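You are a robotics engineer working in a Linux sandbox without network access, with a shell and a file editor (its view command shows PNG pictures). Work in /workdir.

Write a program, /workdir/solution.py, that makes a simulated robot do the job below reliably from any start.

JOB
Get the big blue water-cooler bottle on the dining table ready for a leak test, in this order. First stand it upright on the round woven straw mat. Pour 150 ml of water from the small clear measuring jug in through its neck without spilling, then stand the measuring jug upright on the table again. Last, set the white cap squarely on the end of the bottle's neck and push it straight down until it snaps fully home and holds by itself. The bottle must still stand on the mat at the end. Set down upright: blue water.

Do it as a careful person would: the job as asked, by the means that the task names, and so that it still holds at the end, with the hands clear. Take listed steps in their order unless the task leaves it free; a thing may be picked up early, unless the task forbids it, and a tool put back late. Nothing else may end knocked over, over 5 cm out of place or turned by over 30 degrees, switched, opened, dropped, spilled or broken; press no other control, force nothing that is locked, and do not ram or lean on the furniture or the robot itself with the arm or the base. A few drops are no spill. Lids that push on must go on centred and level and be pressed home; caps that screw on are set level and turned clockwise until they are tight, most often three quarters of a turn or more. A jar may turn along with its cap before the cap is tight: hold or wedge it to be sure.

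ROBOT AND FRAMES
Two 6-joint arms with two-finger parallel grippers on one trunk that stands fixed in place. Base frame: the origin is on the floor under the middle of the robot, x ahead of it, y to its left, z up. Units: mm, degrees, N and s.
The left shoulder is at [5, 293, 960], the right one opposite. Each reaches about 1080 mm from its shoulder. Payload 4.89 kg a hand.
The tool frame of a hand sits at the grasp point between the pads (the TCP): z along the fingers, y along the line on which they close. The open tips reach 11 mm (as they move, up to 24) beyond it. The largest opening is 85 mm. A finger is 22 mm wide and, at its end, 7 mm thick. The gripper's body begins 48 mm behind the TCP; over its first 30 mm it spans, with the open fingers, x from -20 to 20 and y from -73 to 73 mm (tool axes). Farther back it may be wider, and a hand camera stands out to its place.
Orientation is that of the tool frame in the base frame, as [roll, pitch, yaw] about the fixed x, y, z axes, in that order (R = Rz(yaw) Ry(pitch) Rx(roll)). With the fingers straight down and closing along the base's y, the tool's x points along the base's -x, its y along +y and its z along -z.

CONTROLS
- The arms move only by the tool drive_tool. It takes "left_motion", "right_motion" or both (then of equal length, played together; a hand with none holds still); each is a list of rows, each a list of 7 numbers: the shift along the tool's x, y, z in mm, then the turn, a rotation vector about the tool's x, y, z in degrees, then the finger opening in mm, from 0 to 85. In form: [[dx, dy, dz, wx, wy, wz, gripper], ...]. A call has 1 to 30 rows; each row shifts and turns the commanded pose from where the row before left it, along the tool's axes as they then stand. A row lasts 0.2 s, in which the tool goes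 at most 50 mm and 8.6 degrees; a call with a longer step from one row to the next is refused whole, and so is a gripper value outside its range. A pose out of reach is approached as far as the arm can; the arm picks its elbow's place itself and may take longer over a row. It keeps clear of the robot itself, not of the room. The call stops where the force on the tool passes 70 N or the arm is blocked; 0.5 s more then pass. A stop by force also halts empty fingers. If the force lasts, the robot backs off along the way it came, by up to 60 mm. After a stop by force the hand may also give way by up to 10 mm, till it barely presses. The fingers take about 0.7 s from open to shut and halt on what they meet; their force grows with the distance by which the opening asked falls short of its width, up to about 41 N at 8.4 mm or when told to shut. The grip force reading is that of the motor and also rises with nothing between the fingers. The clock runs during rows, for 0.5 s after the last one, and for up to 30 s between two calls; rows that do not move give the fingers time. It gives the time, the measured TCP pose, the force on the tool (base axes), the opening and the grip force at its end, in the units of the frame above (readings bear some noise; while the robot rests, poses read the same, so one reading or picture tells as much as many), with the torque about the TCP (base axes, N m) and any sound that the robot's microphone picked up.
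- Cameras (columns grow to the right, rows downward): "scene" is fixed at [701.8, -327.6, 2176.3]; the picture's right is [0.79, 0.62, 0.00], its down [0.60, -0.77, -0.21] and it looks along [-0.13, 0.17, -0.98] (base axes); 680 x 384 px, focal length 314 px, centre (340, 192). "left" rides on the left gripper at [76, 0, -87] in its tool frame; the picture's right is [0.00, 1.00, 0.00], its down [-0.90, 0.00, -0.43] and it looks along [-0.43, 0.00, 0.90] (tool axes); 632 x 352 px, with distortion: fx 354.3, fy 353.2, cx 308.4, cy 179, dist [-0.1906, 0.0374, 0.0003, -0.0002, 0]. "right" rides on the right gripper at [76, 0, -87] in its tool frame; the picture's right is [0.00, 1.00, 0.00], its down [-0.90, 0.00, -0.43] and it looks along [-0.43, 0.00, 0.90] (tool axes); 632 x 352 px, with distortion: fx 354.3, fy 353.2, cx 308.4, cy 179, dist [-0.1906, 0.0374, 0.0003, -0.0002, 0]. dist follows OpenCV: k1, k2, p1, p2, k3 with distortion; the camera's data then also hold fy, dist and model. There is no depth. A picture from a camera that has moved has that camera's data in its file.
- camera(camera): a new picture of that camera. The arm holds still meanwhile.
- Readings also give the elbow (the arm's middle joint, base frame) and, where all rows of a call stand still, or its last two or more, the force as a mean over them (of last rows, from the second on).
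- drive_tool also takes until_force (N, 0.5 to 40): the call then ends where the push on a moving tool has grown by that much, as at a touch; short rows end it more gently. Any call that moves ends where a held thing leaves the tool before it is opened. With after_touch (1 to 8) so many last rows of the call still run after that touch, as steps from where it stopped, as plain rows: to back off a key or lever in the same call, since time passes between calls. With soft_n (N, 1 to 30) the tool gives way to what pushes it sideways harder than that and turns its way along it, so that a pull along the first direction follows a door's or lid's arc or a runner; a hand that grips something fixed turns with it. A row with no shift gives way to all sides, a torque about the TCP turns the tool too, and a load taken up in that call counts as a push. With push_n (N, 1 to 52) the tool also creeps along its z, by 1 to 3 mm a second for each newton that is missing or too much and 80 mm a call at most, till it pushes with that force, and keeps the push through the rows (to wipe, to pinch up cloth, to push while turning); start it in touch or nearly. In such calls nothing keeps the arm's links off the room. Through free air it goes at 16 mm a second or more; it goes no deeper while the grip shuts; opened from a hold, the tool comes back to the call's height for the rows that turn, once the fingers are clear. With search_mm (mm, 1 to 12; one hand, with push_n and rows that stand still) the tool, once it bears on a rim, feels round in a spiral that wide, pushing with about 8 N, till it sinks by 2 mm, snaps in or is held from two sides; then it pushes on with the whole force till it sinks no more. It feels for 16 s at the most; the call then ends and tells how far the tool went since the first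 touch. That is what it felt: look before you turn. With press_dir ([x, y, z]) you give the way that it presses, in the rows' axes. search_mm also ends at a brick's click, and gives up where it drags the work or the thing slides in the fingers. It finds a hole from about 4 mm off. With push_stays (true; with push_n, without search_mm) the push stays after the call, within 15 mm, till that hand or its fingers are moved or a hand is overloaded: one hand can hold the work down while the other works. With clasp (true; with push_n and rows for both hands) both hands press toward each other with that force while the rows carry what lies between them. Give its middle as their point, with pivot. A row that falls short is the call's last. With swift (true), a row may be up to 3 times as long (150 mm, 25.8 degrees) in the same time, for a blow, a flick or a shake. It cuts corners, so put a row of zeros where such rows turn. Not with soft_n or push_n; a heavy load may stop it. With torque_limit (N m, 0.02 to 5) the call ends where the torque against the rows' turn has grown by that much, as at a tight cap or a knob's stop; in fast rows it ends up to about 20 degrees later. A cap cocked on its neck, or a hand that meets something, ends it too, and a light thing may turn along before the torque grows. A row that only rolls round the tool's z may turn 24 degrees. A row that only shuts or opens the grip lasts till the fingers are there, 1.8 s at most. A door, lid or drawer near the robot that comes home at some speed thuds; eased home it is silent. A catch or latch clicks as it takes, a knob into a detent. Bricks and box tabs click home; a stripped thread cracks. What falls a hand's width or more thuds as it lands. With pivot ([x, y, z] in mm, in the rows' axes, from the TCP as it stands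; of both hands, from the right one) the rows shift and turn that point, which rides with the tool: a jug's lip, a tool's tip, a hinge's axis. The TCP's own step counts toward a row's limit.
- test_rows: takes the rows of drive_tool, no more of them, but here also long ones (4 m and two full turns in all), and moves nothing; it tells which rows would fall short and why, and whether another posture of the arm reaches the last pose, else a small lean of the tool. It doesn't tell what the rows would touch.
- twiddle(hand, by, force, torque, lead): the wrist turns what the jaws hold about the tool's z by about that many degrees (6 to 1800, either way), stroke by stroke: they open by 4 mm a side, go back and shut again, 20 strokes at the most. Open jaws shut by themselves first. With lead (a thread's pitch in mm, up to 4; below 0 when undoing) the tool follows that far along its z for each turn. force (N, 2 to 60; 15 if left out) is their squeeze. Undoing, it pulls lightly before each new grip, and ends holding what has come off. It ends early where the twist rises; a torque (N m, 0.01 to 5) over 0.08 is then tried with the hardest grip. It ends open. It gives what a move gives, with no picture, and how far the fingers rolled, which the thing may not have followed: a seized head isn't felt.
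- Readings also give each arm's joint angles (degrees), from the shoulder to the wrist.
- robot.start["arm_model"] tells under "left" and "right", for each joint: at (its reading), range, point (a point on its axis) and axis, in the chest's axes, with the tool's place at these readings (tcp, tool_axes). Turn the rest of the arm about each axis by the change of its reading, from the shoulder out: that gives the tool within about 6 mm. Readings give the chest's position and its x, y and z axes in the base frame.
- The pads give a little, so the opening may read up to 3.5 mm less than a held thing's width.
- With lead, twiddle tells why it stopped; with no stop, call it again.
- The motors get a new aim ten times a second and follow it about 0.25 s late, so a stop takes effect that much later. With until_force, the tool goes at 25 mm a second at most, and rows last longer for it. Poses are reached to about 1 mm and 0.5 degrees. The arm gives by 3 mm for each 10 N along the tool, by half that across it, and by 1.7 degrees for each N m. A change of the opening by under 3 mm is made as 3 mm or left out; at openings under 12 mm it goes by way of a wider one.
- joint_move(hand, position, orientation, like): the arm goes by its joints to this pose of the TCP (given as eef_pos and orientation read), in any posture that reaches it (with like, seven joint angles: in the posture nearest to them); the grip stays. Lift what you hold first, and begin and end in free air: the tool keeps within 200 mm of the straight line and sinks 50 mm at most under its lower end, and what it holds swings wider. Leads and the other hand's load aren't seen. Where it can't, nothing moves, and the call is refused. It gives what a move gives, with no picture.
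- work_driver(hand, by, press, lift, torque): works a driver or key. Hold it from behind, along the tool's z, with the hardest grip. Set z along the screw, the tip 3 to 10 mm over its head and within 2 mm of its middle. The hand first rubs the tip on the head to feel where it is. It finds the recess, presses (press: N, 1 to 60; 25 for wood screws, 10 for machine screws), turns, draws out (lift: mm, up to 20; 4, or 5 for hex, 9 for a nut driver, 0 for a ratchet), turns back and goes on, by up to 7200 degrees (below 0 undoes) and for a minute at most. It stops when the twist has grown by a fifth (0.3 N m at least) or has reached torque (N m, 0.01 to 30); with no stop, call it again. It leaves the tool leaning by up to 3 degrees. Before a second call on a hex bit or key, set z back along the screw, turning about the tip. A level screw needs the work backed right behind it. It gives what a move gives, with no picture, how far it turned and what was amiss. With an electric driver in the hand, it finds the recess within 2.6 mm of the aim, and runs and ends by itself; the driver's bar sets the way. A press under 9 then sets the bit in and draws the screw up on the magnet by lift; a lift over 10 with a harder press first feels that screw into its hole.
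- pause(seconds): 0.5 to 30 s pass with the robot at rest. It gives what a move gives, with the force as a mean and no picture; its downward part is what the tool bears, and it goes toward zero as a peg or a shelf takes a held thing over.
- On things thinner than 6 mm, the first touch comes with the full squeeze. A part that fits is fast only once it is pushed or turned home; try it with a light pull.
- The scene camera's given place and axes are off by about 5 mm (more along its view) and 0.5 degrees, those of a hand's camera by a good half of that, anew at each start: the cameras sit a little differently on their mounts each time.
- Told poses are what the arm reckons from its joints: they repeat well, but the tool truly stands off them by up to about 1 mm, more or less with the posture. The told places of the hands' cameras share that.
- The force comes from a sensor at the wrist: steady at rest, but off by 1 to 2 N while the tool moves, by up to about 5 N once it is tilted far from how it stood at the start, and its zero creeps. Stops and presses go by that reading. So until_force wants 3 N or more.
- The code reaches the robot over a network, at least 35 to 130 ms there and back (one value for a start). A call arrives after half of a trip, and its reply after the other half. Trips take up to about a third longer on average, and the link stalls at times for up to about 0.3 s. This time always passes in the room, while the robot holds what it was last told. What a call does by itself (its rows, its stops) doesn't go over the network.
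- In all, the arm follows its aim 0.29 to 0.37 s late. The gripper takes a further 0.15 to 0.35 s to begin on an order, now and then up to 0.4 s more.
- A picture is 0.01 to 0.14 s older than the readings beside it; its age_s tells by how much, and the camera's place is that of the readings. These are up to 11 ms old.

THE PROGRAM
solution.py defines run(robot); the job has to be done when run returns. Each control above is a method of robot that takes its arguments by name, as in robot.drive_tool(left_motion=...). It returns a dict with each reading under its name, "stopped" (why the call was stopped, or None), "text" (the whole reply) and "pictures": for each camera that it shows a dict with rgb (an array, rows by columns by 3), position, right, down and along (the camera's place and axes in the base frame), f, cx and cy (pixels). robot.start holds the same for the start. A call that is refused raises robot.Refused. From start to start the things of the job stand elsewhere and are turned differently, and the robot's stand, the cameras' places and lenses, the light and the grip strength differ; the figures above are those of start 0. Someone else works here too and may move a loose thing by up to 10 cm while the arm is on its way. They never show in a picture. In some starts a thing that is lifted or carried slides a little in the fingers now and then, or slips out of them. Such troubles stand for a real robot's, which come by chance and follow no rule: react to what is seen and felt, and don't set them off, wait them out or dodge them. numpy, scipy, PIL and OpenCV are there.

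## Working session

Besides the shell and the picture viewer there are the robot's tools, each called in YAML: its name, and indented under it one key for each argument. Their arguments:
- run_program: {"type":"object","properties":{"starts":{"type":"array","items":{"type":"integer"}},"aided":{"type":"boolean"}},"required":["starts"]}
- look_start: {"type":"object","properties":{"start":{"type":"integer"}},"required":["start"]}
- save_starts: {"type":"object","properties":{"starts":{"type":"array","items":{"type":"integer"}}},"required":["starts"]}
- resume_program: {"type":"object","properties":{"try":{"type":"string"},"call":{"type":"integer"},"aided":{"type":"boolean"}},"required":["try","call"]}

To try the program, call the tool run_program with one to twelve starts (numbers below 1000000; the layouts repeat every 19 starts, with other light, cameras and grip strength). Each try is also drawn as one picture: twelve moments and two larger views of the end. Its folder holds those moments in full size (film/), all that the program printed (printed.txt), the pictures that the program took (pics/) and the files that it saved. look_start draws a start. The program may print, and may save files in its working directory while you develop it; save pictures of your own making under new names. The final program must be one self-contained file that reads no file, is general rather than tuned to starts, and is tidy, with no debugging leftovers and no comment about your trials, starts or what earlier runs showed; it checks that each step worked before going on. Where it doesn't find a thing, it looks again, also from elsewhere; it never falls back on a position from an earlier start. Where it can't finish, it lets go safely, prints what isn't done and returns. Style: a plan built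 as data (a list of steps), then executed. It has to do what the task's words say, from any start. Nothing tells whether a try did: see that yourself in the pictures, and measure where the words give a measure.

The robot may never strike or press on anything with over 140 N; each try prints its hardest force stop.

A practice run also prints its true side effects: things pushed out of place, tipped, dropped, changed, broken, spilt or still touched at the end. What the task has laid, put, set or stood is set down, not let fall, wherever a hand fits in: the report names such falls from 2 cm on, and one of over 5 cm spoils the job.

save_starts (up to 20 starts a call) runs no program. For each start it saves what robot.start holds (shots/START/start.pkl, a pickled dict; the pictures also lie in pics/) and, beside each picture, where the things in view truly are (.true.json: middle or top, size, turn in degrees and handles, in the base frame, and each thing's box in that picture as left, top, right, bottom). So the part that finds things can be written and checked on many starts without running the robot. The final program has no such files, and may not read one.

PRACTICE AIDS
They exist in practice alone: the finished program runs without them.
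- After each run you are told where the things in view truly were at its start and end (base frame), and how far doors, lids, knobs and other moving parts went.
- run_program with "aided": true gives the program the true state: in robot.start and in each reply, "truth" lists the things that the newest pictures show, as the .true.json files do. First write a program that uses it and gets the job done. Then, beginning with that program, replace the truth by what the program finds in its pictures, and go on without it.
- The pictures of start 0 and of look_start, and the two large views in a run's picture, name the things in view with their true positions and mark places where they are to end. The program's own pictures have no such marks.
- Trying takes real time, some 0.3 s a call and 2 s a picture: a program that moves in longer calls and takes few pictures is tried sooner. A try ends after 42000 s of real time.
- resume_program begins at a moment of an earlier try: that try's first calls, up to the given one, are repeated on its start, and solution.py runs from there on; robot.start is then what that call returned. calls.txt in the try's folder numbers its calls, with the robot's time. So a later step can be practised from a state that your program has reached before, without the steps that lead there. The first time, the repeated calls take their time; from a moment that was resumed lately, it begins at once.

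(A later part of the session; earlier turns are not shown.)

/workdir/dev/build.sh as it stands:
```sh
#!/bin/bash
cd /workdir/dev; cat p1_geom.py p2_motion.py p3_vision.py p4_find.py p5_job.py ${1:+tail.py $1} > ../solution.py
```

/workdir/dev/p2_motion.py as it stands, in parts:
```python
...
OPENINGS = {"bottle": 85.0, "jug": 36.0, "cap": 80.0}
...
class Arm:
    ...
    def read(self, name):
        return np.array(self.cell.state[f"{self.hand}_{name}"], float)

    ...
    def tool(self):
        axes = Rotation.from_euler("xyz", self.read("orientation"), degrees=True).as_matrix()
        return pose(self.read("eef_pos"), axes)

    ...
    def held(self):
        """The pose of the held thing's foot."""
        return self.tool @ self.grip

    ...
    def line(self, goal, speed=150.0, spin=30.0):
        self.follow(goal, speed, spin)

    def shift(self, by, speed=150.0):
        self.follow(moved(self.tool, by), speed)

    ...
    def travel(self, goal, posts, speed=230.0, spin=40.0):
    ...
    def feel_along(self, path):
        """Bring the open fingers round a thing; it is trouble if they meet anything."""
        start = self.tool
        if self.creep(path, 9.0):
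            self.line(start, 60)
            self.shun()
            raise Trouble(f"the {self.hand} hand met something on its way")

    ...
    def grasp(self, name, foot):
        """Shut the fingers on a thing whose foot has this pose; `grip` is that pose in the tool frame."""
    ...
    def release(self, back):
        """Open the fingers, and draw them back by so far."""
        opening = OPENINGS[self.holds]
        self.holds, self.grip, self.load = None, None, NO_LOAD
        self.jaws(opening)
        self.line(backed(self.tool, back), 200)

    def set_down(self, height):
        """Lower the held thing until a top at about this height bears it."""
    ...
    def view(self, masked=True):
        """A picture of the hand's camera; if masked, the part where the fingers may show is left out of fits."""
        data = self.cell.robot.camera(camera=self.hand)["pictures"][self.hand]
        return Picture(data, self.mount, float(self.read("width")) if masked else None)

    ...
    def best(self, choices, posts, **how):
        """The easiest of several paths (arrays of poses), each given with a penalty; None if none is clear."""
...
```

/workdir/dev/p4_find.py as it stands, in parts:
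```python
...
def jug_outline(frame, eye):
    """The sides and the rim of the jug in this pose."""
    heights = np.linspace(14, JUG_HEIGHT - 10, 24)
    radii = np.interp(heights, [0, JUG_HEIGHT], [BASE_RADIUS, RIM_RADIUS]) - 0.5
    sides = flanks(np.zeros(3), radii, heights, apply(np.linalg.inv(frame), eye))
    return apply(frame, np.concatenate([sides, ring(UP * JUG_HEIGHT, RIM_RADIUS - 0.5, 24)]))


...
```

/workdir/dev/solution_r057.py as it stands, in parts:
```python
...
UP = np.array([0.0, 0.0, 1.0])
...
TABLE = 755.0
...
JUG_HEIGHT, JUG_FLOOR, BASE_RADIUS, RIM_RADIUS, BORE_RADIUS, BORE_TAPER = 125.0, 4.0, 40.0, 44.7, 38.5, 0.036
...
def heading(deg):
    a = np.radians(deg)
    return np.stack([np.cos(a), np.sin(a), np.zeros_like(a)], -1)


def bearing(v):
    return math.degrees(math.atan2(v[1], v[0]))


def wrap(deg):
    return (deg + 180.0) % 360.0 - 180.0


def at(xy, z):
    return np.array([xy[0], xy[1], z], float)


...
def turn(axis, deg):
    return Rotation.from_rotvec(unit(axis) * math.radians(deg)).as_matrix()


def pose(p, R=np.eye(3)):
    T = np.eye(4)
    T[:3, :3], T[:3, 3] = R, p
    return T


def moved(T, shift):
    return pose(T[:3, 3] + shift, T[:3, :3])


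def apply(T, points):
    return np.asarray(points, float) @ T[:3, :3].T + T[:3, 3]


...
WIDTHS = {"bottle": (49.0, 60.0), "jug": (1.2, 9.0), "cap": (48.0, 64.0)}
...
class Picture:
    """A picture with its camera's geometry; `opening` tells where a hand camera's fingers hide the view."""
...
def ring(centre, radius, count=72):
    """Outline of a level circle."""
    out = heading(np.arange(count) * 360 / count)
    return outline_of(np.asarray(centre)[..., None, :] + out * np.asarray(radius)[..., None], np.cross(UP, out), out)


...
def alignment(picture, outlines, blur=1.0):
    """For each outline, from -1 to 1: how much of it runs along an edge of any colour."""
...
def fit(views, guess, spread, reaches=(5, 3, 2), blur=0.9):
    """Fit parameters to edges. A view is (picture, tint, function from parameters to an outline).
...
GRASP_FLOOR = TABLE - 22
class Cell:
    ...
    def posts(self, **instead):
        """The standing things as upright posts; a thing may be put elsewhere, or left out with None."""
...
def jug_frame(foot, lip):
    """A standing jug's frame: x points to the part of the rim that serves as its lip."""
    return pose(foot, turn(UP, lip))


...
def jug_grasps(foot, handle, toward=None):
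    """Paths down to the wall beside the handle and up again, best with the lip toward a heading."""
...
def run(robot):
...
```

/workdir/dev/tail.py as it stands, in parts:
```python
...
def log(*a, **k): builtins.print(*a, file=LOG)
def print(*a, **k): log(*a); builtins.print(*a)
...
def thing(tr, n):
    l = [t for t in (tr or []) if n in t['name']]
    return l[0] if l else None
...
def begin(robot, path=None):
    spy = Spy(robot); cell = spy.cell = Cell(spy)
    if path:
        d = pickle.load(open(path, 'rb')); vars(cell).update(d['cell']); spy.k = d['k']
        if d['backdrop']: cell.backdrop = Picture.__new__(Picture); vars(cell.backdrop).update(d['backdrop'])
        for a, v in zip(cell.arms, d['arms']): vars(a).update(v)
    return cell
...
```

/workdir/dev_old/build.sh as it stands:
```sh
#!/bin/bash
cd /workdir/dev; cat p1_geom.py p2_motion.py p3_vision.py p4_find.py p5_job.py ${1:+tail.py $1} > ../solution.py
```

```bash
cd /workdir; cat > ana/replay.py <<'E'
"""Replays a try's saved pictures through the program with ideal arms."""
import sys,pickle,glob,json,os,importlib.util
import numpy as np
from PIL import Image
from scipy.spatial.transform import Rotation
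spec=importlib.util.spec_from_file_location('S',os.environ.get('SOL','/workdir/dev/solution_r057.py')); S=importlib.util.module_from_spec(spec); sys.modules['S']=S; spec.loader.exec_module(S)
np.set_printoptions(precision=1,suppress=True,linewidth=200)
def load(f):
    d=json.load(open(f[:-4]+'.json')); d['rgb']=np.array(Image.open(f).convert('RGB')); return d
class Done(Exception): pass
class Replay:
    class Refused(Exception): pass
    def __init__(s,run,n):
        s.start=pickle.load(open(f'/workdir/shots/{n}/start.pkl','rb')); s.st=dict(s.start); s.cell=None
        s.files=[f for f in sorted(glob.glob(f'/workdir/runs/{run}_start{n}/pics/*.png')) if '/000_' not in f]; s.last=None
    def T(s,h): return S.pose(s.st[h+'_eef_pos'],Rotation.from_euler('xyz',s.st[h+'_orientation'],degrees=True).as_matrix())
    def pause(s,seconds): return dict(s.st)
    def drive_tool(s,left_motion=None,right_motion=None,until_force=None,push_n=None,**k):
        h,rows=('left',left_motion) if left_motion else ('right',right_motion); arm=getattr(s.cell,h); T=s.T(h); s.st['stopped']=None; s.st['text']=''
        for r in rows: T=T@S.pose(r[:3],Rotation.from_rotvec(r[3:6],degrees=True).as_matrix())
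        s.st[h+'_eef_pos']=T[:3,3].tolist(); s.st[h+'_orientation']=Rotation.from_matrix(T[:3,:3]).as_euler('xyz',degrees=True).tolist()
        s.st[h+'_width']=np.mean(S.WIDTHS[arm.holds]) if arm.holds else rows[-1][6]; s.st[h+'_grip_force']=30*bool(arm.holds)
        s.st[h+'_ft_force']=[0,0,-7.6 if arm.holds and (T@arm.grip)[2,3]>762 else 0]
        return dict(s.st)
    def camera(s,camera):
        if not s.files or camera not in s.files[0]: raise Done(f'wanted {camera}, next {s.files[:1]}')
        s.last=s.files.pop(0); return dict(pictures={camera:load(s.last)})
def go(run,n):
    R=Replay(run,n); C=S.Cell; fm=S.find_motion; out=[]
    class Cell(C):
        def __init__(s,r): C.__init__(s,r); r.cell=s
    def spy(picture,tint,outline,pivot,axes,reach):
        m=fm(picture,tint,outline,pivot,axes,reach); c=R.cell
        if c.left.holds=='jug':
            jug=c.left.held; name=os.path.basename(R.last)
            out.append(dict(n=n,name=name,picture=vars(picture),raw=load(R.last)['rgb'],back=c.backdrop.rgb,jug=jug,tool=c.left.tool,volume=c.volume,neck=c.neck))
            print(n,name,'vol',round(c.volume,1),'tilt',np.degrees(np.arccos(jug[2,2])).round(1),None if m is None else ((S.apply(m,pivot)-pivot)@jug[:3,:3],Rotation.from_matrix(m[:3,:3]).as_rotvec(degrees=True)@jug[:3,1].round(1),'lip',(S.apply(m@jug,S.LIP)-S.apply(jug,S.LIP))@jug[:3,:3]),flush=True)
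        if c.left.holds=='cap': raise Done('cap')
        return m
    S.Cell=Cell; S.find_motion=spy
    try: S.run(R)
    except Done as e: print('  end:',e)
    finally: S.Cell=C; S.find_motion=fm
    pickle.dump(out,open(f'/workdir/ana/ready_{n}.pkl','wb'))
if __name__=='__main__':
    for n in eval(sys.argv[1]): go('057',n)
E
(OMP_NUM_THREADS=1 python3 ana/replay.py "[1003,1000,1001,1002]" > /tmp/a.txt 2>&1 & OMP_NUM_THREADS=1 python3 ana/replay.py "[1004,1005,1006,1007,1008,1009]" > /tmp/b.txt 2>&1; wait); cat /tmp/a.txt /tmp/b.txt | cut -c1-220
```

```text
1003 063_right.png vol 197.1 tilt 54.8 (array([ -0.8,   0. , -11.5]), np.float64(1.1725751078510984), 'lip', array([ -0.4,  -0. , -13.3]))
Could not bring the jug to the neck: the jug has slid far in the fingers.
1003 088_right.png vol 195.3 tilt 54.9 (array([ -1.6,  -0. , -14. ]), np.float64(2.931661634796614), 'lip', array([ -0.8,   0. , -18.4]))
Could not bring the jug to the neck: the jug has slid far in the fingers.
1003 111_right.png vol 192.2 tilt 55.2 (array([  1.8,  -0. , -11.7]), np.float64(-1.9243764534662446), 'lip', array([ 1.1,  0. , -8.8]))
About -3 ml have been poured.
Could not check the amount poured: too little was poured.
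1003 136_right.png vol 194.8 tilt 55.0 (array([ -2.1,  -0. , -20.1]), np.float64(2.6126952305672426), 'lip', array([ -1.4,   0. , -24. ]))
Could not bring the jug to the neck: the jug has slid far in the fingers.
1003 158_right.png vol 192.9 tilt 55.1 (array([-1.4, -0. , -2.1]), np.float64(2.0799368624438737), 'lip', array([-0.9,  0. , -5.1]))
About 146 ml have been poured.
  end: cap
1000 061_right.png vol 205.9 tilt 54.0 (array([-0.4, -0. ,  1. ]), np.float64(3.139278374211977), 'lip', array([ 0.4, -0. , -3.6]))
About 155 ml have been poured.
  end: cap
1001 078_right.png vol 229.5 tilt 52.1 (array([-0.1, -0. ,  3.2]), np.float64(2.373517422794031), 'lip', array([ 0.5,  0. , -0.4]))
About 151 ml have been poured.
  end: cap
1002 077_right.png vol 192.7 tilt 55.1 (array([0.2, 0. , 1.2]), np.float64(2.840334402196644), 'lip', array([ 1. ,  0. , -3.1]))
About 151 ml have been poured.
  end: cap
1004 076_right.png vol 231.1 tilt 51.9 (array([-0. ,  0. ,  5.4]), np.float64(4.814821092329855), 'lip', array([ 1.1,  0. , -1.7]))
About 160 ml have been poured.
  end: cap
1005 077_right.png vol 229.8 tilt 52.0 (array([-1., -0., -2.]), np.float64(0.08527749965806584), 'lip', array([-1. ,  0. , -2.1]))
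About 144 ml have been poured.
  end: cap
1006 078_right.png vol 245.7 tilt 50.7 (array([-1.4, -0. ,  7.3]), np.float64(5.940117796959747), 'lip', array([-0.1, -0. , -1.7]))
About 151 ml have been poured.
  end: cap
1007 063_right.png vol 225.4 tilt 52.4 (array([-2. ,  0. ,  0.3]), np.float64(1.5743261458475084), 'lip', array([-1.5, -0. , -2. ]))
About 155 ml have been poured.
  end: cap
1008 080_right.png vol 230.5 tilt 52.0 (array([-0.6, -0. , -3.8]), np.float64(2.0240462121987917), 'lip', array([ 0. ,  0. , -6.8]))
About 148 ml have been poured.
  end: cap
1009 060_right.png vol 241.5 tilt 51.1 (array([ 1. ,  0. , -6.8]), np.float64(0.8164089818694245), 'lip', array([ 1.2,  0. , -8. ]))
About 143 ml have been poured.
  end: cap
```

```bash
cd /workdir; for s in 1000 1001 1002 1003 1004 1005 1006 1007 1008 1009; do d=runs/057_start$s; echo $s $(stat -c %y $d/solution.py $d/film.png $d/calls.txt | cut -c12-16) $(ls -l --time-style=+%H:%M $d/pics/*.png | awk '{print $6}' | uniq | tr '\n' ' ' | cut -c1-220); done; cat dev/e22.py | head -30; ls dev
```

```text
1000 06:51 00:00 00:00 00:00
1001 06:52 00:00 00:00 00:00
1002 06:52 00:00 00:00 00:00
1003 06:50 00:00 00:00 00:00
1004 06:50 00:00 00:00 00:00
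1005 06:52 00:00 00:00 00:00
1006 06:53 00:00 00:00 00:00
1007 06:50 00:00 00:00 00:00
1008 06:53 00:00 00:00 00:00
1009 06:50 00:00 00:00 00:00
import os
DRY = True
class Logged:
    def __init__(s, f, g=None): s.f = f; s.g = g or f; s.__name__ = f.__name__
    def __eq__(s, o): return o is s.f or o is s
    def __call__(s, cell):
        g = lambda c: s.g(c); g.__name__ = s.__name__
        step(cell, g); report2(cell, s.f)
def report2(cell, f):
    if f is true_camera: log('    mount', cell.left.mount * [1, 1, 1, 10, 10, 10])
    if f is gauge_water: log('    volume', round(cell.volume, 1), 'top view', round(volume_under(cell.water[2] - TABLE), 1))
    if f in (seat_cap, check_result):
        t = thing(cell.robot.truth, ' cap'); log('    cap', t and (t['centre'], t['tilt'], t['foot_top_z']), 'neck', cell.neck)
def dry_pour(cell):
    arm = cell.left
    cell.rest = cell.volume
_Cell = Cell
class Cell(_Cell):
    def __init__(s, robot): _Cell.__init__(s, robot); robot.cell = s
_push = Arm.push_down
def push_logged(s, force, *a, **k):
    _push(s, force, *a, **k); show(s, f'push {force}')
Arm.push_down = push_logged
_fm = find_motion
def find_motion(picture, tint, outline, pivot, axes, reach):
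    t = time.process_time(); m = _fm(picture, tint, outline, pivot, axes, reach)
    log('      motion', reach, None if m is None else (apply(m, pivot) - pivot, Rotation.from_matrix(m[:3, :3]).as_rotvec(degrees=True)), 'cpu', round(time.process_time() - t, 2)); return m
PLAN = [p._replace(action=Logged(p.action, dry_pour if DRY and p.action is pour else None)) for p in PLAN]
_run = run
def run(robot): _run(Spy(robot))
base.py
build.sh
cam.py
dv.py
e1.py
e10.py
e11.py
e12.py
e13.py
e14.py
e15.py
e16.py
e17.py
e18.py
e19.py
e2.py
e20.py
e21.py
e22.py
e3.py
e4.py
e5.py
e6.py
e7.py
e8.py
e9.py
ecommon.py
fake.py
fake2.py
fk.sh
layouts.pkl
mont.py
mpk.py
p1_geom.py
p2_motion.py
p3_vision.py
p4_find.py
p5_job.bak57
p5_job.py
par.txt
solution_r057.py
tail.py
```

```bash
cd /workdir/dev; echo "18 26 31 36" > depths.txt; cat > e23.py <<'E'
DEPTHS = [float(v) for v in open('/workdir/dev/depths.txt').read().split()]
def true_jug(cell):
    t = thing(cell.robot.truth or cell.robot.start['truth'], 'measuring')
    cell.handle = t['yaw']; cell.place['jug'] = at(np.array(t['centre'], float) - 21 * heading(t['yaw']), TABLE)
def where(cell, tag):
    arm = cell.left; arm.view(); t = thing(cell.robot.truth, 'measuring'); held = arm.held
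    want = apply(held, heading(cell.handle - cell.lip) * 21 + UP * 62.5)
    log('  ', tag, 'off', (np.array(t['centre']) - want) @ held[:3, :3], 'tilt', t['tilt'], 'meant', np.degrees(np.arccos(min(1, held[2, 2]))).round(1), 'w', arm.read('width'), arm.read('grip_force'), 'F', arm.read('ft_force'))
def run(robot):
    global PINCH_HEIGHT
    cell = begin(robot); arm = cell.left
    for k, n in (('bottle', 'gallon'), ('mat', 'mat')): cell.place[k] = at(thing(robot.start['truth'], n)['centre'], TABLE)
    true_jug(cell)
    for depth in DEPTHS:
        PINCH_HEIGHT = JUG_HEIGHT - depth; arm.opening = OPENINGS['jug']
        path = arm.best(jug_grasps(cell.place['jug'], cell.handle, 90), cell.posts(jug=None), floor=GRASP_FLOOR)
        arm.travel(path[0], cell.posts()); arm.feel_along(path[:2])
        cell.lip = bearing(cell.place['jug'] - arm.tool[:3, 3])
        log('depth', depth, 'lean', np.degrees(np.arccos(-arm.tool[2, 2])).round(), 'off handle', round(wrap(cell.lip - 180 - cell.handle)))
        arm.grasp('jug', jug_frame(cell.place['jug'], cell.lip)); arm.shift(UP * 130, 110); where(cell, 'up')
        up = arm.tool; held = arm.held
        arm.line(pose(up[:3, 3], turn(held[:3, 1], 50) @ up[:3, :3]), 100, 25); where(cell, 'tilted')
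        arm.line(up, 100, 35); arm.set_down(TABLE); arm.release(70); arm.view(); true_jug(cell)
    raise SystemExit('experiment only')
E
./build.sh e23.py
```

```text
(no output)
```

run_program:
  starts: [1003,1000,1004,1006,1008,1009]
  aided: true

```text
start 1003: the program crashed; ended at 41 s after 18 calls; force stops 0; side effects: none; picture: runs/059_start1003/film.png
truly, at the start (base frame, mm): five-gallon water jug middle [611.0, -397.0, 994.0], turned 31.0 degrees; woven place mat middle [581.0, 94.0, 757.0], turned 146.0 degrees; measuring jug middle [763.0, 458.0, 818.0], turned 5.0 degrees; dining table top [650.0, 0.0, 755.0], turned 90.0 degrees
truly, at the end (base frame, mm): five-gallon water jug middle [611.0, -397.0, 994.0], turned 31.0 degrees; woven place mat middle [581.0, 94.0, 757.0], turned 146.0 degrees; measuring jug middle [771.0, 451.0, 818.0], turned 10.0 degrees; dining table top [650.0, 0.0, 755.0], turned 90.0 degrees; water jug cap middle [850.0, 150.0, 771.0], turned 90.0 degrees; white napkin middle [1048.0, 300.0, 756.0], its own corners [[1191.0, 130.0, 757.0], [1216.0, 432.0, 756.0], [913.0, 462.0, 758.0], [893.0, 164.0, 755.0]], 100% lying open
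Traceback (most recent call last):
  File "solution.py", line 1759, in run
    arm.grasp('jug', jug_frame(cell.place['jug'], cell.lip)); arm.shift(UP * 130, 110); where(cell, 'up')
                                                              ~~~~~~~~~^^^^^^^^^^^^^^^
  File "solution.py", line 318, in shift
    self.follow(moved(self.tool, by), speed)
    ~~~~~~~~~~~^^^^^^^^^^^^^^^^^^^^^^^^^^^^^
  File "solution.py", line 310, in follow
    raise Trouble(f"the {self.hand} arm was stopped: {stopped}")
<run_path>.Trouble: the left arm was stopped: stopped in row 8 (left hand): the held thing left the tool; the commanded pose is now the measured one

start 1000: the program crashed; ended at 108 s after 54 calls; force stops 0; side effects: none; picture: runs/059_start1000/film.png
truly, at the start (base frame, mm): five-gallon water jug middle [721.0, -367.0, 994.0], turned 85.0 degrees; woven place mat middle [551.0, 124.0, 757.0], turned 102.0 degrees; measuring jug middle [756.0, 503.0, 818.0], turned 133.0 degrees; dining table top [650.0, 50.0, 755.0], turned 90.0 degrees
truly, at the end (base frame, mm): five-gallon water jug middle [721.0, -367.0, 994.0], turned 85.0 degrees; woven place mat middle [551.0, 124.0, 757.0], turned 102.0 degrees; measuring jug middle [752.0, 490.0, 818.0], turned 128.0 degrees; dining table top [650.0, 50.0, 755.0], turned 90.0 degrees; water jug cap middle [850.0, 200.0, 771.0], turned 90.0 degrees; white napkin middle [1048.0, 350.0, 756.0], its own corners [[1191.0, 181.0, 757.0], [1216.0, 483.0, 756.0], [913.0, 513.0, 758.0], [893.0, 214.0, 755.0]], 100% lying open
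experiment only

start 1004: the program crashed; ended at 112 s after 54 calls; force stops 0; side effects: none; picture: runs/059_start1004/film.png
truly, at the start (base frame, mm): five-gallon water jug middle [658.0, -212.0, 994.0], turned 131.0 degrees; woven place mat middle [589.0, 256.0, 757.0], turned -115.0 degrees; measuring jug middle [853.0, 454.0, 818.0], turned 39.0 degrees; dining table top [700.0, 50.0, 755.0], turned 90.0 degrees
truly, at the end (base frame, mm): five-gallon water jug middle [658.0, -212.0, 994.0], turned 131.0 degrees; woven place mat middle [589.0, 256.0, 757.0], turned -115.0 degrees; measuring jug middle [875.0, 449.0, 818.0], turned 44.0 degrees; dining table top [700.0, 50.0, 755.0], turned 90.0 degrees; water jug cap middle [900.0, 200.0, 771.0], turned 90.0 degrees; white napkin middle [1098.0, 350.0, 756.0], its own corners [[1241.0, 180.0, 757.0], [1266.0, 482.0, 756.0], [963.0, 512.0, 758.0], [943.0, 214.0, 755.0]], 100% lying open
experiment only

start 1006: the program crashed; ended at 106 s after 52 calls; force stops 0; side effects: none; picture: runs/059_start1006/film.png
truly, at the start (base frame, mm): five-gallon water jug middle [640.0, -108.0, 994.0], turned 9.0 degrees; woven place mat middle [596.0, 287.0, 757.0], turned 13.0 degrees; measuring jug middle [568.0, 529.0, 818.0], turned -34.0 degrees; dining table top [700.0, 50.0, 755.0], turned 90.0 degrees
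truly, at the end (base frame, mm): five-gallon water jug middle [640.0, -108.0, 994.0], turned 9.0 degrees; woven place mat middle [596.0, 287.0, 757.0], turned 13.0 degrees; measuring jug middle [569.0, 514.0, 818.0], turned -22.0 degrees; dining table top [700.0, 50.0, 755.0], turned 90.0 degrees
experiment only

start 1008: the program crashed; ended at 13 s after 4 calls; force stops 0; side effects: none; picture: runs/059_start1008/film.png
truly, at the start (base frame, mm): five-gallon water jug middle [624.0, -378.0, 994.0], turned -91.0 degrees; woven place mat middle [543.0, 124.0, 757.0], turned 121.0 degrees; measuring jug middle [713.0, 481.0, 818.0], turned 114.0 degrees; dining table top [650.0, 0.0, 755.0], turned 90.0 degrees
truly, at the end (base frame, mm): five-gallon water jug middle [624.0, -378.0, 994.0], turned -91.0 degrees; woven place mat middle [543.0, 124.0, 757.0], turned 121.0 degrees; measuring jug middle [704.0, 484.0, 818.0], turned 111.0 degrees; dining table top [650.0, 0.0, 755.0], turned 90.0 degrees; water jug cap middle [850.0, 150.0, 771.0], turned 90.0 degrees
Traceback (most recent call last):
  File "solution.py", line 1759, in run
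    arm.grasp('jug', jug_frame(cell.place['jug'], cell.lip)); arm.shift(UP * 130, 110); where(cell, 'up')
                                                              ~~~~~~~~~^^^^^^^^^^^^^^^
  File "solution.py", line 318, in shift
    self.follow(moved(self.tool, by), speed)
    ~~~~~~~~~~~^^^^^^^^^^^^^^^^^^^^^^^^^^^^^
  File "solution.py", line 310, in follow
    raise Trouble(f"the {self.hand} arm was stopped: {stopped}")
<run_path>.Trouble: the left arm was stopped: stopped in row 8 (left hand): the held thing left the tool; the commanded pose is now the measured one

start 1009: the program crashed; ended at 112 s after 54 calls; force stops 0; side effects: none; picture: runs/059_start1009/film.png
truly, at the start (base frame, mm): five-gallon water jug middle [555.0, -233.0, 994.0], turned 92.0 degrees; woven place mat middle [541.0, 72.0, 757.0], turned -36.0 degrees; measuring jug middle [522.0, 363.0, 818.0], turned 49.0 degrees; dining table top [650.0, 100.0, 755.0], turned 90.0 degrees
truly, at the end (base frame, mm): five-gallon water jug middle [555.0, -233.0, 994.0], turned 92.0 degrees; woven place mat middle [541.0, 72.0, 757.0], turned -36.0 degrees; measuring jug middle [538.0, 362.0, 818.0], turned 63.0 degrees; dining table top [650.0, 100.0, 755.0], turned 90.0 degrees; water jug cap middle [850.0, 250.0, 771.0], turned 90.0 degrees
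experiment only
```

```bash
cd /workdir; cp dev/solution_r057.py solution.py; for d in runs/058_*; do echo $d; cut -c1-170 $d/log.txt; done
```

```text
runs/058_*cut: 'runs/058_*/log.txt': No such file or directory
```

```bash
cd /workdir; cmp solution.py dev/solution_r057.py && echo "solution.py is the tested version"; for d in runs/059_*; do echo $d; cut -c1-170 $d/log.txt; done
```

```text
solution.py is the tested version
runs/059_start1000
depth 18.0 lean 0.0 off handle 110
   up off [-3.1 -0.  -2. ] tilt 3 meant 0.1 w 6.2 26.3 F [-1.4 -0.4 -5.7]
   tilted off [-2.8  0.  -1.9] tilt 52 meant 49.5 w 6.2 25.8 F [-1.7 -2.  -7.5]
       25.4 ["stopped in row 10 (left hand): the force on the tool changed by as much as was asked; the commanded pose now lies on the row's line, as far along as the too
       26.6 ["stopped in row 3 (left hand): the force on the tool changed by as much as was asked; the commanded pose now lies on the row's line, as far along as the tool
depth 26.0 lean 0.0 off handle 109
   up off [-2.6  0.9 -1.2] tilt 2 meant 0.2 w 6.2 26.1 F [-0.8  0.  -5.2]
   tilted off [-1.9  0.6 -1.6] tilt 52 meant 49.6 w 6.2 25.7 F [-1.1 -1.9 -7.4]
       52.5 ["stopped in row 11 (left hand): the force on the tool changed by as much as was asked; the commanded pose now lies on the row's line, as far along as the too
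depth 31.0 lean 0.0 off handle 109
   up off [ -4.1   0.5 -10. ] tilt 3 meant 0.1 w 6.2 26.1 F [-1.  -0.3 -6.3]
   tilted off [ -3.5   0.1 -10.1] tilt 52 meant 49.6 w 6.2 26.1 F [-1.8 -2.7 -7.8]
       77.6 ["stopped in row 7 (left hand): the force on the tool changed by as much as was asked; the commanded pose now lies on the row's line, as far along as the tool
       78.7 ["stopped in row 3 (left hand): the force on the tool changed by as much as was asked; the commanded pose now lies on the row's line, as far along as the tool
depth 36.0 lean 0.0 off handle 111
   up off [-3.4  0.1 -2. ] tilt 3 meant 0.2 w 6.2 25.6 F [-0.8 -0.2 -5.5]
   tilted off [-3.6  0.6 -1.5] tilt 53 meant 50.1 w 6.2 25.8 F [-1.6 -1.9 -7.1]
       104.8 ["stopped in row 11 (left hand): the force on the tool changed by as much as was asked; the commanded pose now lies on the row's line, as far along as the to
runs/059_start1003
depth 18.0 lean 0.0 off handle -51
   up off [-2.8  1.4 -1.2] tilt 3 meant 0.3 w 3.6 33.6 F [ 0.1  0.  -4.7]
   tilted off [-2.8  1.1 -1.3] tilt 52 meant 50.0 w 3.6 33.4 F [ 1.  -0.1 -5.1]
       26.5 ["stopped in row 11 (left hand): the force on the tool changed by as much as was asked; the commanded pose now lies on the row's line, as far along as the too
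       27.7 ["stopped in row 3 (left hand): the force on the tool changed by as much as was asked; the commanded pose now lies on the row's line, as far along as the tool
depth 26.0 lean 0.0 off handle -50
       40.8 ['stopped in row 8 (left hand): the held thing left the tool; the commanded pose is now the measured one']
runs/059_start1004
depth 18.0 lean 0.0 off handle -50
   up off [-3.9  1.2 -1.7] tilt 3 meant 0.3 w 3.6 39.4 F [-0.3  0.4 -5.7]
   tilted off [-3.4  1.  -1.3] tilt 53 meant 49.8 w 3.6 39.3 F [-0.5  0.1 -5.4]
       26.4 ["stopped in row 11 (left hand): the force on the tool changed by as much as was asked; the commanded pose now lies on the row's line, as far along as the too
       27.6 ["stopped in row 3 (left hand): the force on the tool changed by as much as was asked; the commanded pose now lies on the row's line, as far along as the tool
depth 26.0 lean 0.0 off handle -50
   up off [-4.4  0.8 -0.9] tilt 3 meant 0.4 w 3.6 39.4 F [-0.4  0.  -4.9]
   tilted off [-5.8  0.9 -0.4] tilt 53 meant 49.9 w 3.6 39.9 F [-0.1 -0.1 -4.7]
       54.4 ["stopped in row 11 (left hand): the force on the tool changed by as much as was asked; the commanded pose now lies on the row's line, as far along as the too
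depth 31.0 lean 0.0 off handle -80
   up off [-4.1 -0.4 -1.3] tilt 3 meant 0.2 w 6.0 42.3 F [-0.2  0.2 -5.1]
   tilted off [-3.8 -0.1 -1.8] tilt 52 meant 49.8 w 6.0 42.4 F [-1.4  0.6 -5.4]
       81.0 ["stopped in row 11 (left hand): the force on the tool changed by as much as was asked; the commanded pose now lies on the row's line, as far along as the too
       82.2 ["stopped in row 3 (left hand): the force on the tool changed by as much as was asked; the commanded pose now lies on the row's line, as far along as the tool
depth 36.0 lean 0.0 off handle -80
   up off [-3.8 -0.1 -1.7] tilt 3 meant 0.4 w 6.0 42.2 F [-0.3  0.3 -4.8]
   tilted off [-3.8  0.3 -2.2] tilt 52 meant 50.1 w 6.0 42.4 F [-1.7  1.7 -5.6]
       109.0 ["stopped in row 11 (left hand): the force on the tool changed by as much as was asked; the commanded pose now lies on the row's line, as far along as the to
runs/059_start1006
depth 18.0 lean 0.0 off handle -50
   up off [-3.2  1.7 -0.7] tilt 3 meant 0.4 w 4.0 39.6 F [-0.3  0.  -4.7]
   tilted off [-3.2  1.  -0.9] tilt 52 meant 49.9 w 4.0 39.6 F [ 0.3 -0.6 -5.4]
       25.3 ["stopped in row 11 (left hand): the force on the tool changed by as much as was asked; the commanded pose now lies on the row's line, as far along as the too
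depth 26.0 lean 0.0 off handle -50
   up off [-2.1  1.1 -1. ] tilt 2 meant 0.1 w 3.2 38.4 F [-0.3  0.1 -5. ]
   tilted off [-2.2  1.3 -1.4] tilt 52 meant 49.8 w 3.2 38.8 F [ 0.3 -1.2 -4.7]
       51.1 ["stopped in row 11 (left hand): the force on the tool changed by as much as was asked; the commanded pose now lies on the row's line, as far along as the too
depth 31.0 lean 0.0 off handle -50
   up off [-3.6  0.5 -0.4] tilt 2 meant 0.3 w 3.6 40.3 F [ 0.2 -0.4 -5.4]
   tilted off [-3.   0.7 -0.9] tilt 52 meant 49.9 w 3.6 39.4 F [ 0.4 -0.8 -5. ]
       76.9 ["stopped in row 11 (left hand): the force on the tool changed by as much as was asked; the commanded pose now lies on the row's line, as far along as the too
depth 36.0 lean 0.0 off handle -51
   up off [-2.9  1.2 -0.6] tilt 2 meant 0.3 w 3.6 39.6 F [ 0.1 -0.2 -5.1]
   tilted off [-2.7  0.9 -0. ] tilt 52 meant 50.0 w 3.6 39.2 F [ 0.2 -0.6 -4.6]
       102.8 ["stopped in row 11 (left hand): the force on the tool changed by as much as was asked; the commanded pose now lies on the row's line, as far along as the to
runs/059_start1008
depth 18.0 lean 0.0 off handle 50
       12.7 ['stopped in row 8 (left hand): the held thing left the tool; the commanded pose is now the measured one']
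runs/059_start1009
depth 18.0 lean 0.0 off handle -51
   up off [-3.4  0.7 -1.1] tilt 3 meant 0.2 w 3.5 21.2 F [-0.5  0.9 -5.4]
   tilted off [ -2.    0.9 -10.3] tilt 51 meant 49.6 w 2.7 20.7 F [ 0.6  1.9 -5.6]
       25.1 ["stopped in row 8 (left hand): the force on the tool changed by as much as was asked; the commanded pose now lies on the row's line, as far along as the tool
       26.3 ["stopped in row 3 (left hand): the force on the tool changed by as much as was asked; the commanded pose now lies on the row's line, as far along as the tool
depth 26.0 lean 0.0 off handle -50
   up off [-3.2 -0.1 -1.2] tilt 3 meant 0.3 w 3.9 21.9 F [ 0.7  0.1 -4.8]
   tilted off [-3.  -0.5 -0.9] tilt 52 meant 49.9 w 3.9 21.7 F [ 0.6  2.1 -6. ]
       53.1 ["stopped in row 11 (left hand): the force on the tool changed by as much as was asked; the commanded pose now lies on the row's line, as far along as the too
       54.2 ["stopped in row 3 (left hand): the force on the tool changed by as much as was asked; the commanded pose now lies on the row's line, as far along as the tool
depth 31.0 lean 0.0 off handle -51
   up off [-2.7  0.4 -1. ] tilt 2 meant 0.4 w 3.5 21.7 F [ 0.2 -0.3 -5.4]
   tilted off [-2.8 -0.2 -0.9] tilt 52 meant 49.7 w 3.5 21.5 F [ 0.5  1.5 -5.5]
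       81.1 ["stopped in row 11 (left hand): the force on the tool changed by as much as was asked; the commanded pose now lies on the row's line, as far along as the too
depth 36.0 lean 0.0 off handle -50
   up off [-2.3  0.2 -0.5] tilt 2 meant 0.2 w 3.5 22.4 F [ 0.6  0.4 -5.5]
   tilted off [-2.3  0.4 -0.2] tilt 52 meant 50.0 w 3.5 21.8 F [ 0.5  2.2 -5.6]
       108.0 ["stopped in row 11 (left hand): the force on the tool changed by as much as was asked; the commanded pose now lies on the row's line, as far along as the to
```

```bash
cd /workdir; cat > ana/slip.py <<'E'
import sys,pickle,glob,os,itertools
sys.path.insert(0,'/workdir/ana')
from replay import S,np,Rotation
def pic(v):
    p=S.Picture.__new__(S.Picture); vars(p).update(v); return p
def cases():
    for f in sorted(glob.glob('/workdir/ana/ready_*.pkl')):
        for d in pickle.load(open(f,'rb')): yield f"{d['n']}/{d['name'][:3]}",pic(d['picture']),d['jug'],d['tool'],None
    for r in sorted(glob.glob('/workdir/runs/028_*')+glob.glob('/workdir/runs/037_*')+glob.glob('/workdir/runs/056_*')+glob.glob('/workdir/runs/024_*')):
        b=sorted(glob.glob(r+'/v*_right_watch_neck.pkl')); v=sorted(glob.glob(r+'/v*_right_bring_jug.pkl'))
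        if not b or len(v)<2: continue
        b=pickle.load(open(b[-1],'rb')); d=pickle.load(open(v[-1],'rb')); c=d['cell']
        p=S.Picture(d['pictures']['right'],c['mount'][1],85.); back=np.asarray(b['pictures']['right']['rgb'],np.float32)
        p.rgb=p.rgb-back*np.median((p.rgb+5)/(back+5)); jug=c['tool'][0]@c['grip'][0]
        t=[t for t in d['truth'] or [] if 'measuring' in t['name']]
        true=None
        if t:
            off=(np.array(t[0]['centre'])-S.apply(jug,S.UP*62.5))@jug[:3,:3]; true=(round(off[2],1),round(t[0]['tilt']-np.degrees(np.arccos(jug[2,2])),1))
        yield os.path.basename(r),p,jug,c['tool'][0],true
def motion(picture,outline,pivot,axes,reach,counts):
    def motions(amounts):
        T=np.tile(np.eye(4),(len(amounts),1,1)); T[:,:3,:3]=Rotation.from_rotvec(amounts[:,2:]*axes[2],degrees=True).as_matrix()
        T[:,:3,3]=pivot-T[:,:3,:3]@pivot+amounts[:,:2]@np.array(axes[:2]); return T
    posed=lambda a:np.array([S.apply(T,outline) for T in motions(a)])
    grid=np.array(list(itertools.product(*[np.linspace(-r,r,n) for r,n in zip(reach,counts)])))
    score=S.alignment(picture,posed(grid),2.0); best=np.argmax(score-0.03*np.linalg.norm(grid/reach,axis=1))
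    a,share=S.fit([(picture,None,lambda p:posed(p[None])[0])],grid[best],np.array(reach)/2,(4,3,2))
    return motions(a[None])[0],score[best],share
def based(frame,eye):
    return np.concatenate([S.jug_outline(frame,eye),S.apply(frame,S.ring(np.zeros(3),S.BASE_RADIUS-0.5,24))])
if __name__=='__main__':
  k=int(sys.argv[1])
  for i,(name,p,jug,tool,true) in enumerate(cases()):
    if i%2!=k: continue
    out=f'{name:14s} true {str(true and tuple(map(float,true))):14s}'
    for shape,mid,reach,counts in ((S.jug_outline,0,(6,17,4),(13,15,7)),(S.jug_outline,16,(6,28,12),(9,25,17)),(based,16,(6,28,12),(9,25,17))):
        j=S.moved(jug,-jug[:3,2]*mid); m,sc,sh=motion(p,shape(j,p.eye),tool[:3,3],jug[:3,[0,2,1]].T,reach,counts)
        lip=(S.apply(m@j,S.LIP)-S.apply(jug,S.LIP))@jug[:3,:3]; rot=Rotation.from_matrix(m[:3,:3]).as_rotvec(degrees=True)@jug[:3,1]
        out+=f' | {lip[0]:5.1f} {lip[2]:5.1f} r{rot:5.1f} s{sc:.2f} {sh:.2f}'
    print(out,flush=True)
E
(OMP_NUM_THREADS=1 python3 ana/slip.py 0 > /tmp/a.txt 2>&1 & OMP_NUM_THREADS=1 python3 ana/slip.py 1 > /tmp/b.txt 2>&1; wait); cat /tmp/a.txt /tmp/b.txt | sort | cut -c1-150
```

```text
024_start114   true (-1.0, 1.7)    |  -0.1  -0.5 r  0.7 s0.66 0.62 |  -0.0  -0.5 r  0.7 s0.66 0.61 |  -0.0  -0.7 r  0.8 s0.56 0.49
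024_start115   true (-6.4, 2.1)    |  -1.0  -5.9 r  1.8 s0.69 0.60 |  -1.7  -6.4 r  0.3 s0.69 0.51 |  -1.0  -5.7 r  1.9 s0.59 0.57
024_start117   true (-0.3, 1.4)    |  -0.4  -2.9 r  4.1 s0.59 0.54 |  -2.4  -2.3 r  2.9 s0.58 0.57 |  -0.3  -2.5 r  4.1 s0.49 0.52
024_start118   true (-1.5, 2.6)    |   1.7   1.7 r  0.6 s0.65 0.54 |  -0.2   0.6 r -0.6 s0.65 0.53 |   0.2   1.0 r -0.2 s0.56 0.44
024_start119   true (-0.7, 2.0)    |  -0.9  -1.3 r  2.9 s0.55 0.61 |  -0.9  -1.3 r  2.9 s0.55 0.60 |  -0.8  -1.2 r  2.8 s0.50 0.55
024_start120   true (-0.8, 2.3)    |   1.9  -1.7 r  1.9 s0.72 0.79 |   1.9  -1.7 r  1.9 s0.72 0.79 |   1.9  -2.0 r  2.1 s0.60 0.69
024_start122   true (-1.2, 2.0)    |  -0.3  -2.1 r  1.6 s0.60 0.53 |  -0.3  -2.2 r  1.8 s0.60 0.56 |  -0.2  -2.3 r  2.0 s0.53 0.54
024_start128   true (-1.9, 1.9)    |  -1.5  -0.9 r -1.2 s0.68 0.54 |  -1.5  -0.8 r -1.2 s0.68 0.54 |   1.3  -0.5 r  0.7 s0.53 0.52
024_start130   true (-0.9, 2.1)    |  -0.2  -5.3 r  3.0 s0.55 0.57 |  -0.2  -5.1 r  3.1 s0.56 0.54 |   0.3  -4.0 r  3.5 s0.50 0.53
024_start131   true (-0.9, 1.2)    |  -3.2  -2.5 r -1.3 s0.61 0.53 |  -3.3  -2.6 r -1.4 s0.61 0.53 |  -2.3  -2.3 r  0.2 s0.56 0.60
024_start132   true (-0.8, 1.4)    |   0.0  -1.0 r  1.9 s0.58 0.67 |  -0.0  -0.9 r  1.8 s0.58 0.65 |   0.1  -1.6 r  2.2 s0.54 0.55
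028_start114   true (-1.2, 1.6)    |  -1.4  -3.0 r  1.1 s0.62 0.67 |  -1.4  -3.0 r  1.1 s0.62 0.67 |  -1.4  -3.0 r  1.1 s0.51 0.57
028_start116   true (-0.8, 1.8)    |   2.6  -0.2 r  2.3 s0.70 0.81 |   2.6  -0.3 r  2.3 s0.69 0.79 |   2.5  -0.1 r  2.3 s0.57 0.70
028_start120   true (-1.3, 2.2)    |   2.4  -2.2 r  1.3 s0.73 0.83 |   2.4  -2.2 r  1.3 s0.73 0.82 |   2.3  -2.4 r  1.3 s0.61 0.72
028_start121   true (-1.0, 2.1)    |   2.8  -1.3 r  2.3 s0.58 0.47 |   2.8  -1.3 r  2.3 s0.58 0.47 |   2.8  -1.3 r  2.3 s0.51 0.41
028_start123   true (-6.7, 1.4)    |  -0.1  -7.5 r  2.0 s0.68 0.56 |  -0.1  -7.5 r  2.0 s0.67 0.56 |  -0.6  -6.9 r  1.6 s0.58 0.53
028_start124   true (-0.7, 2.0)    |   2.8  -0.9 r  2.1 s0.62 0.53 |   2.8  -0.9 r  2.1 s0.62 0.56 |   2.9  -0.9 r  2.1 s0.53 0.45
028_start125   true (-1.3, 1.7)    |   0.4  -3.1 r  1.5 s0.70 0.74 |   0.4  -3.1 r  1.5 s0.70 0.72 |   0.6  -3.1 r  1.8 s0.59 0.67
028_start126   true (-13.9, 1.1)   |  -1.1 -11.2 r  0.3 s0.70 0.65 |  -1.1 -11.3 r  0.3 s0.70 0.64 |  -1.0 -10.3 r  0.4 s0.58 0.53
028_start127   true (-1.3, 1.9)    |   0.8  -0.6 r  1.5 s0.68 0.67 |   0.9  -0.6 r  1.5 s0.68 0.67 |   0.7  -0.2 r  1.3 s0.55 0.54
028_start129   true (-0.1, 1.3)    |  -0.8   0.7 r  0.2 s0.66 0.65 |  -0.8   0.8 r  0.2 s0.66 0.65 |  -0.7   0.4 r  0.6 s0.55 0.53
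028_start138   true (-11.5, 1.5)   |  -0.5 -12.2 r  3.6 s0.65 0.50 |   0.1 -12.8 r  4.9 s0.65 0.49 |  -0.8 -11.6 r  0.9 s0.54 0.60
028_start33    true (-1.7, 1.9)    |   0.6   1.0 r  1.1 s0.39 0.65 |   1.0  -1.7 r  4.5 s0.40 0.44 |   1.1  -3.1 r  4.4 s0.35 0.42
037_start114   true (-0.5, 1.6)    |  -0.5  -1.9 r  1.2 s0.65 0.62 |  -0.5  -1.8 r  1.3 s0.65 0.61 |  -0.5  -1.9 r  1.2 s0.54 0.53
037_start116   true (-1.7, 1.7)    |   1.7  -1.6 r  2.4 s0.70 0.76 |   1.7  -1.6 r  2.4 s0.70 0.76 |   1.7  -1.3 r  2.4 s0.58 0.65
037_start120   true (0.1, 2.3)     |   1.6  -1.2 r  2.0 s0.71 0.78 |   1.5  -1.2 r  2.0 s0.71 0.76 |   1.5  -1.5 r  2.0 s0.59 0.64
037_start127   true (-7.4, 1.5)    |  -0.1  -8.0 r  2.3 s0.62 0.56 |  -0.0  -8.1 r  2.4 s0.61 0.57 |   0.5  -8.0 r  2.8 s0.53 0.50
037_start134   true (-1.4, 2.8)    |  -0.2  -1.8 r  0.2 s0.65 0.47 |   0.2  -1.8 r  1.2 s0.65 0.53 |   0.8  -1.6 r  1.9 s0.57 0.55
037_start135   true (-0.1, 1.3)    |  -1.2  -1.3 r  1.4 s0.66 0.82 |  -1.2  -1.4 r  1.4 s0.66 0.83 |  -1.1  -1.4 r  1.5 s0.56 0.70
037_start136   true (-1.0, 2.1)    |  -2.6  -3.8 r  3.4 s0.55 0.50 |  -1.3  -4.6 r  5.5 s0.55 0.56 |  -2.5  -3.6 r  3.1 s0.48 0.53
037_start137   true (-2.0, 2.0)    |  -1.6   1.5 r -0.8 s0.56 0.56 |  -0.9   1.6 r -0.3 s0.56 0.50 |  -0.7  -0.3 r  0.3 s0.46 0.52
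037_start139   true (-1.5, 1.5)    |   0.6  -2.1 r  1.8 s0.66 0.75 |   0.6  -2.1 r  1.8 s0.66 0.75 |   0.6  -2.2 r  1.9 s0.56 0.66
037_start141   true (-5.7, 2.8)    |  -0.8  -8.3 r  3.3 s0.70 0.71 |  -0.8  -8.3 r  3.3 s0.70 0.71 |  -0.8  -8.0 r  3.1 s0.61 0.58
037_start146   true (-2.5, 1.5)    |  -0.7  -4.6 r  1.8 s0.64 0.58 |  -0.3  -4.9 r  2.3 s0.64 0.50 |  -0.6  -4.4 r  2.0 s0.52 0.47
037_start151   true (-6.0, 1.1)    |  -1.7  -5.1 r  2.1 s0.54 0.61 |  -1.6  -5.2 r  2.2 s0.54 0.58 |  -1.1  -5.5 r  2.5 s0.51 0.57
056_start120   true (-0.5, 1.5)    |   1.9  -1.6 r  1.5 s0.73 0.79 |   1.9  -1.6 r  1.5 s0.73 0.79 |   1.8  -1.8 r  1.5 s0.61 0.67
056_start126   true (-13.6, 2.3)   |  -1.3 -12.5 r  1.3 s0.69 0.65 |  -1.3 -12.5 r  1.3 s0.68 0.65 |  -1.3 -12.2 r  1.2 s0.56 0.53
056_start127   true (-1.6, 2.6)    |   0.1  -2.0 r  1.7 s0.66 0.61 |   0.1  -2.0 r  1.8 s0.66 0.61 |   0.2  -1.7 r  1.8 s0.53 0.51
056_start135   true (-2.9, 2.1)    |  -1.5  -4.2 r  1.8 s0.69 0.75 |  -1.5  -4.2 r  1.8 s0.69 0.75 |  -1.4  -4.1 r  1.9 s0.59 0.68
056_start138   true (-0.4, 1.9)    |  -1.4   0.1 r  0.8 s0.61 0.62 |  -1.4   0.1 r  0.8 s0.61 0.64 |  -1.6  -0.0 r  0.7 s0.55 0.60
056_start152   true (-6.5, 1.7)    |   0.6  -5.2 r  0.8 s0.69 0.75 |   0.6  -5.2 r  0.8 s0.69 0.76 |   0.7  -5.4 r  0.8 s0.57 0.66
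056_start153   true (-2.2, 2.8)    |  -2.1  -3.3 r  0.1 s0.66 0.49 |  -2.1  -3.3 r  0.0 s0.66 0.49 |  -1.2  -2.7 r  2.0 s0.57 0.59
056_start155   true (-0.9, 1.7)    |  -1.4  -3.9 r  3.4 s0.57 0.53 |  -1.8  -3.6 r  3.2 s0.57 0.50 |  -0.9  -3.9 r  3.5 s0.50 0.46
056_start156   true (-1.8, 2.4)    |  -0.9  -1.5 r  3.7 s0.63 0.64 |  -1.8  -0.3 r -1.2 s0.63 0.58 |  -1.5   0.0 r -1.0 s0.54 0.48
056_start165   true (-1.2, 2.0)    |   0.3  -4.7 r  2.7 s0.60 0.67 |   0.3  -4.7 r  2.7 s0.60 0.67 |   0.3  -4.5 r  2.6 s0.49 0.54
056_start168   true (-6.8, 1.9)    |   0.4  -9.4 r  4.2 s0.58 0.60 |   0.5  -9.5 r  4.2 s0.58 0.58 |   0.5  -9.2 r  3.7 s0.52 0.60
056_start29    true (-11.7, 1.5)   |  -1.1 -10.9 r  2.1 s0.65 0.78 |  -1.0 -11.0 r  2.2 s0.65 0.81 |  -0.9 -11.2 r  2.3 s0.54 0.72
1000/061       true None           |   0.4  -3.6 r  3.1 s0.64 0.76 |   0.5  -3.7 r  3.1 s0.65 0.76 |   0.4  -3.6 r  3.0 s0.55 0.65
1001/078       true None           |   0.5  -0.4 r  2.3 s0.66 0.74 |   0.6  -0.4 r  2.3 s0.66 0.74 |   0.4   0.2 r  2.1 s0.52 0.54
1002/077       true None           |   1.0  -3.1 r  2.8 s0.59 0.50 |  -4.8  -1.7 r -0.2 s0.60 0.50 |  -4.3  -1.6 r  0.6 s0.51 0.54
1003/063       true None           |  -0.4 -13.3 r  1.1 s0.71 0.50 |  -0.4 -13.1 r  1.1 s0.70 0.50 |  -0.6 -12.9 r  1.0 s0.61 0.50
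1003/088       true None           |  -0.8 -18.4 r  2.8 s0.71 0.74 |  -0.5 -18.1 r  2.3 s0.70 0.60 |  -0.8 -16.4 r  1.5 s0.60 0.48
1003/111       true None           |   1.1  -8.8 r -1.9 s0.55 0.50 |  -3.0 -30.4 r -4.6 s0.73 0.65 |  -2.8 -29.5 r -4.5 s0.62 0.48
1003/136       true None           |  -1.4 -24.0 r  2.5 s0.63 0.68 |  -1.7 -20.3 r  0.1 s0.70 0.50 |  -1.9 -20.0 r -0.1 s0.60 0.48
1003/158       true None           |  -0.9  -5.1 r  2.0 s0.70 0.69 |  -0.8  -4.8 r  1.7 s0.70 0.71 |  -1.0  -4.7 r  1.8 s0.59 0.64
1004/076       true None           |   1.1  -1.7 r  4.6 s0.51 0.56 |   1.1  -1.7 r  4.6 s0.51 0.60 |   1.3  -1.5 r  4.7 s0.47 0.58
1005/077       true None           |  -1.0  -2.1 r  0.1 s0.59 0.57 |  -1.0  -2.2 r  0.1 s0.58 0.58 |  -1.0  -2.3 r  0.3 s0.51 0.54
1006/078       true None           |  -0.1  -1.7 r  5.8 s0.45 0.49 |  -1.6  -0.7 r  5.0 s0.44 0.47 |   0.1  -1.8 r  5.8 s0.43 0.49
1007/063       true None           |  -1.5  -2.0 r  1.5 s0.63 0.65 |  -1.5  -2.0 r  1.5 s0.63 0.65 |  -1.6  -2.0 r  1.6 s0.53 0.57
1008/080       true None           |   0.0  -6.8 r  2.0 s0.62 0.68 |   0.1  -6.9 r  2.1 s0.62 0.68 |   0.0  -6.9 r  2.0 s0.51 0.54
1009/060       true None           |   1.2  -8.0 r  0.8 s0.70 0.79 |   1.3  -8.1 r  0.9 s0.69 0.79 |   1.3  -7.9 r  0.9 s0.58 0.71
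```

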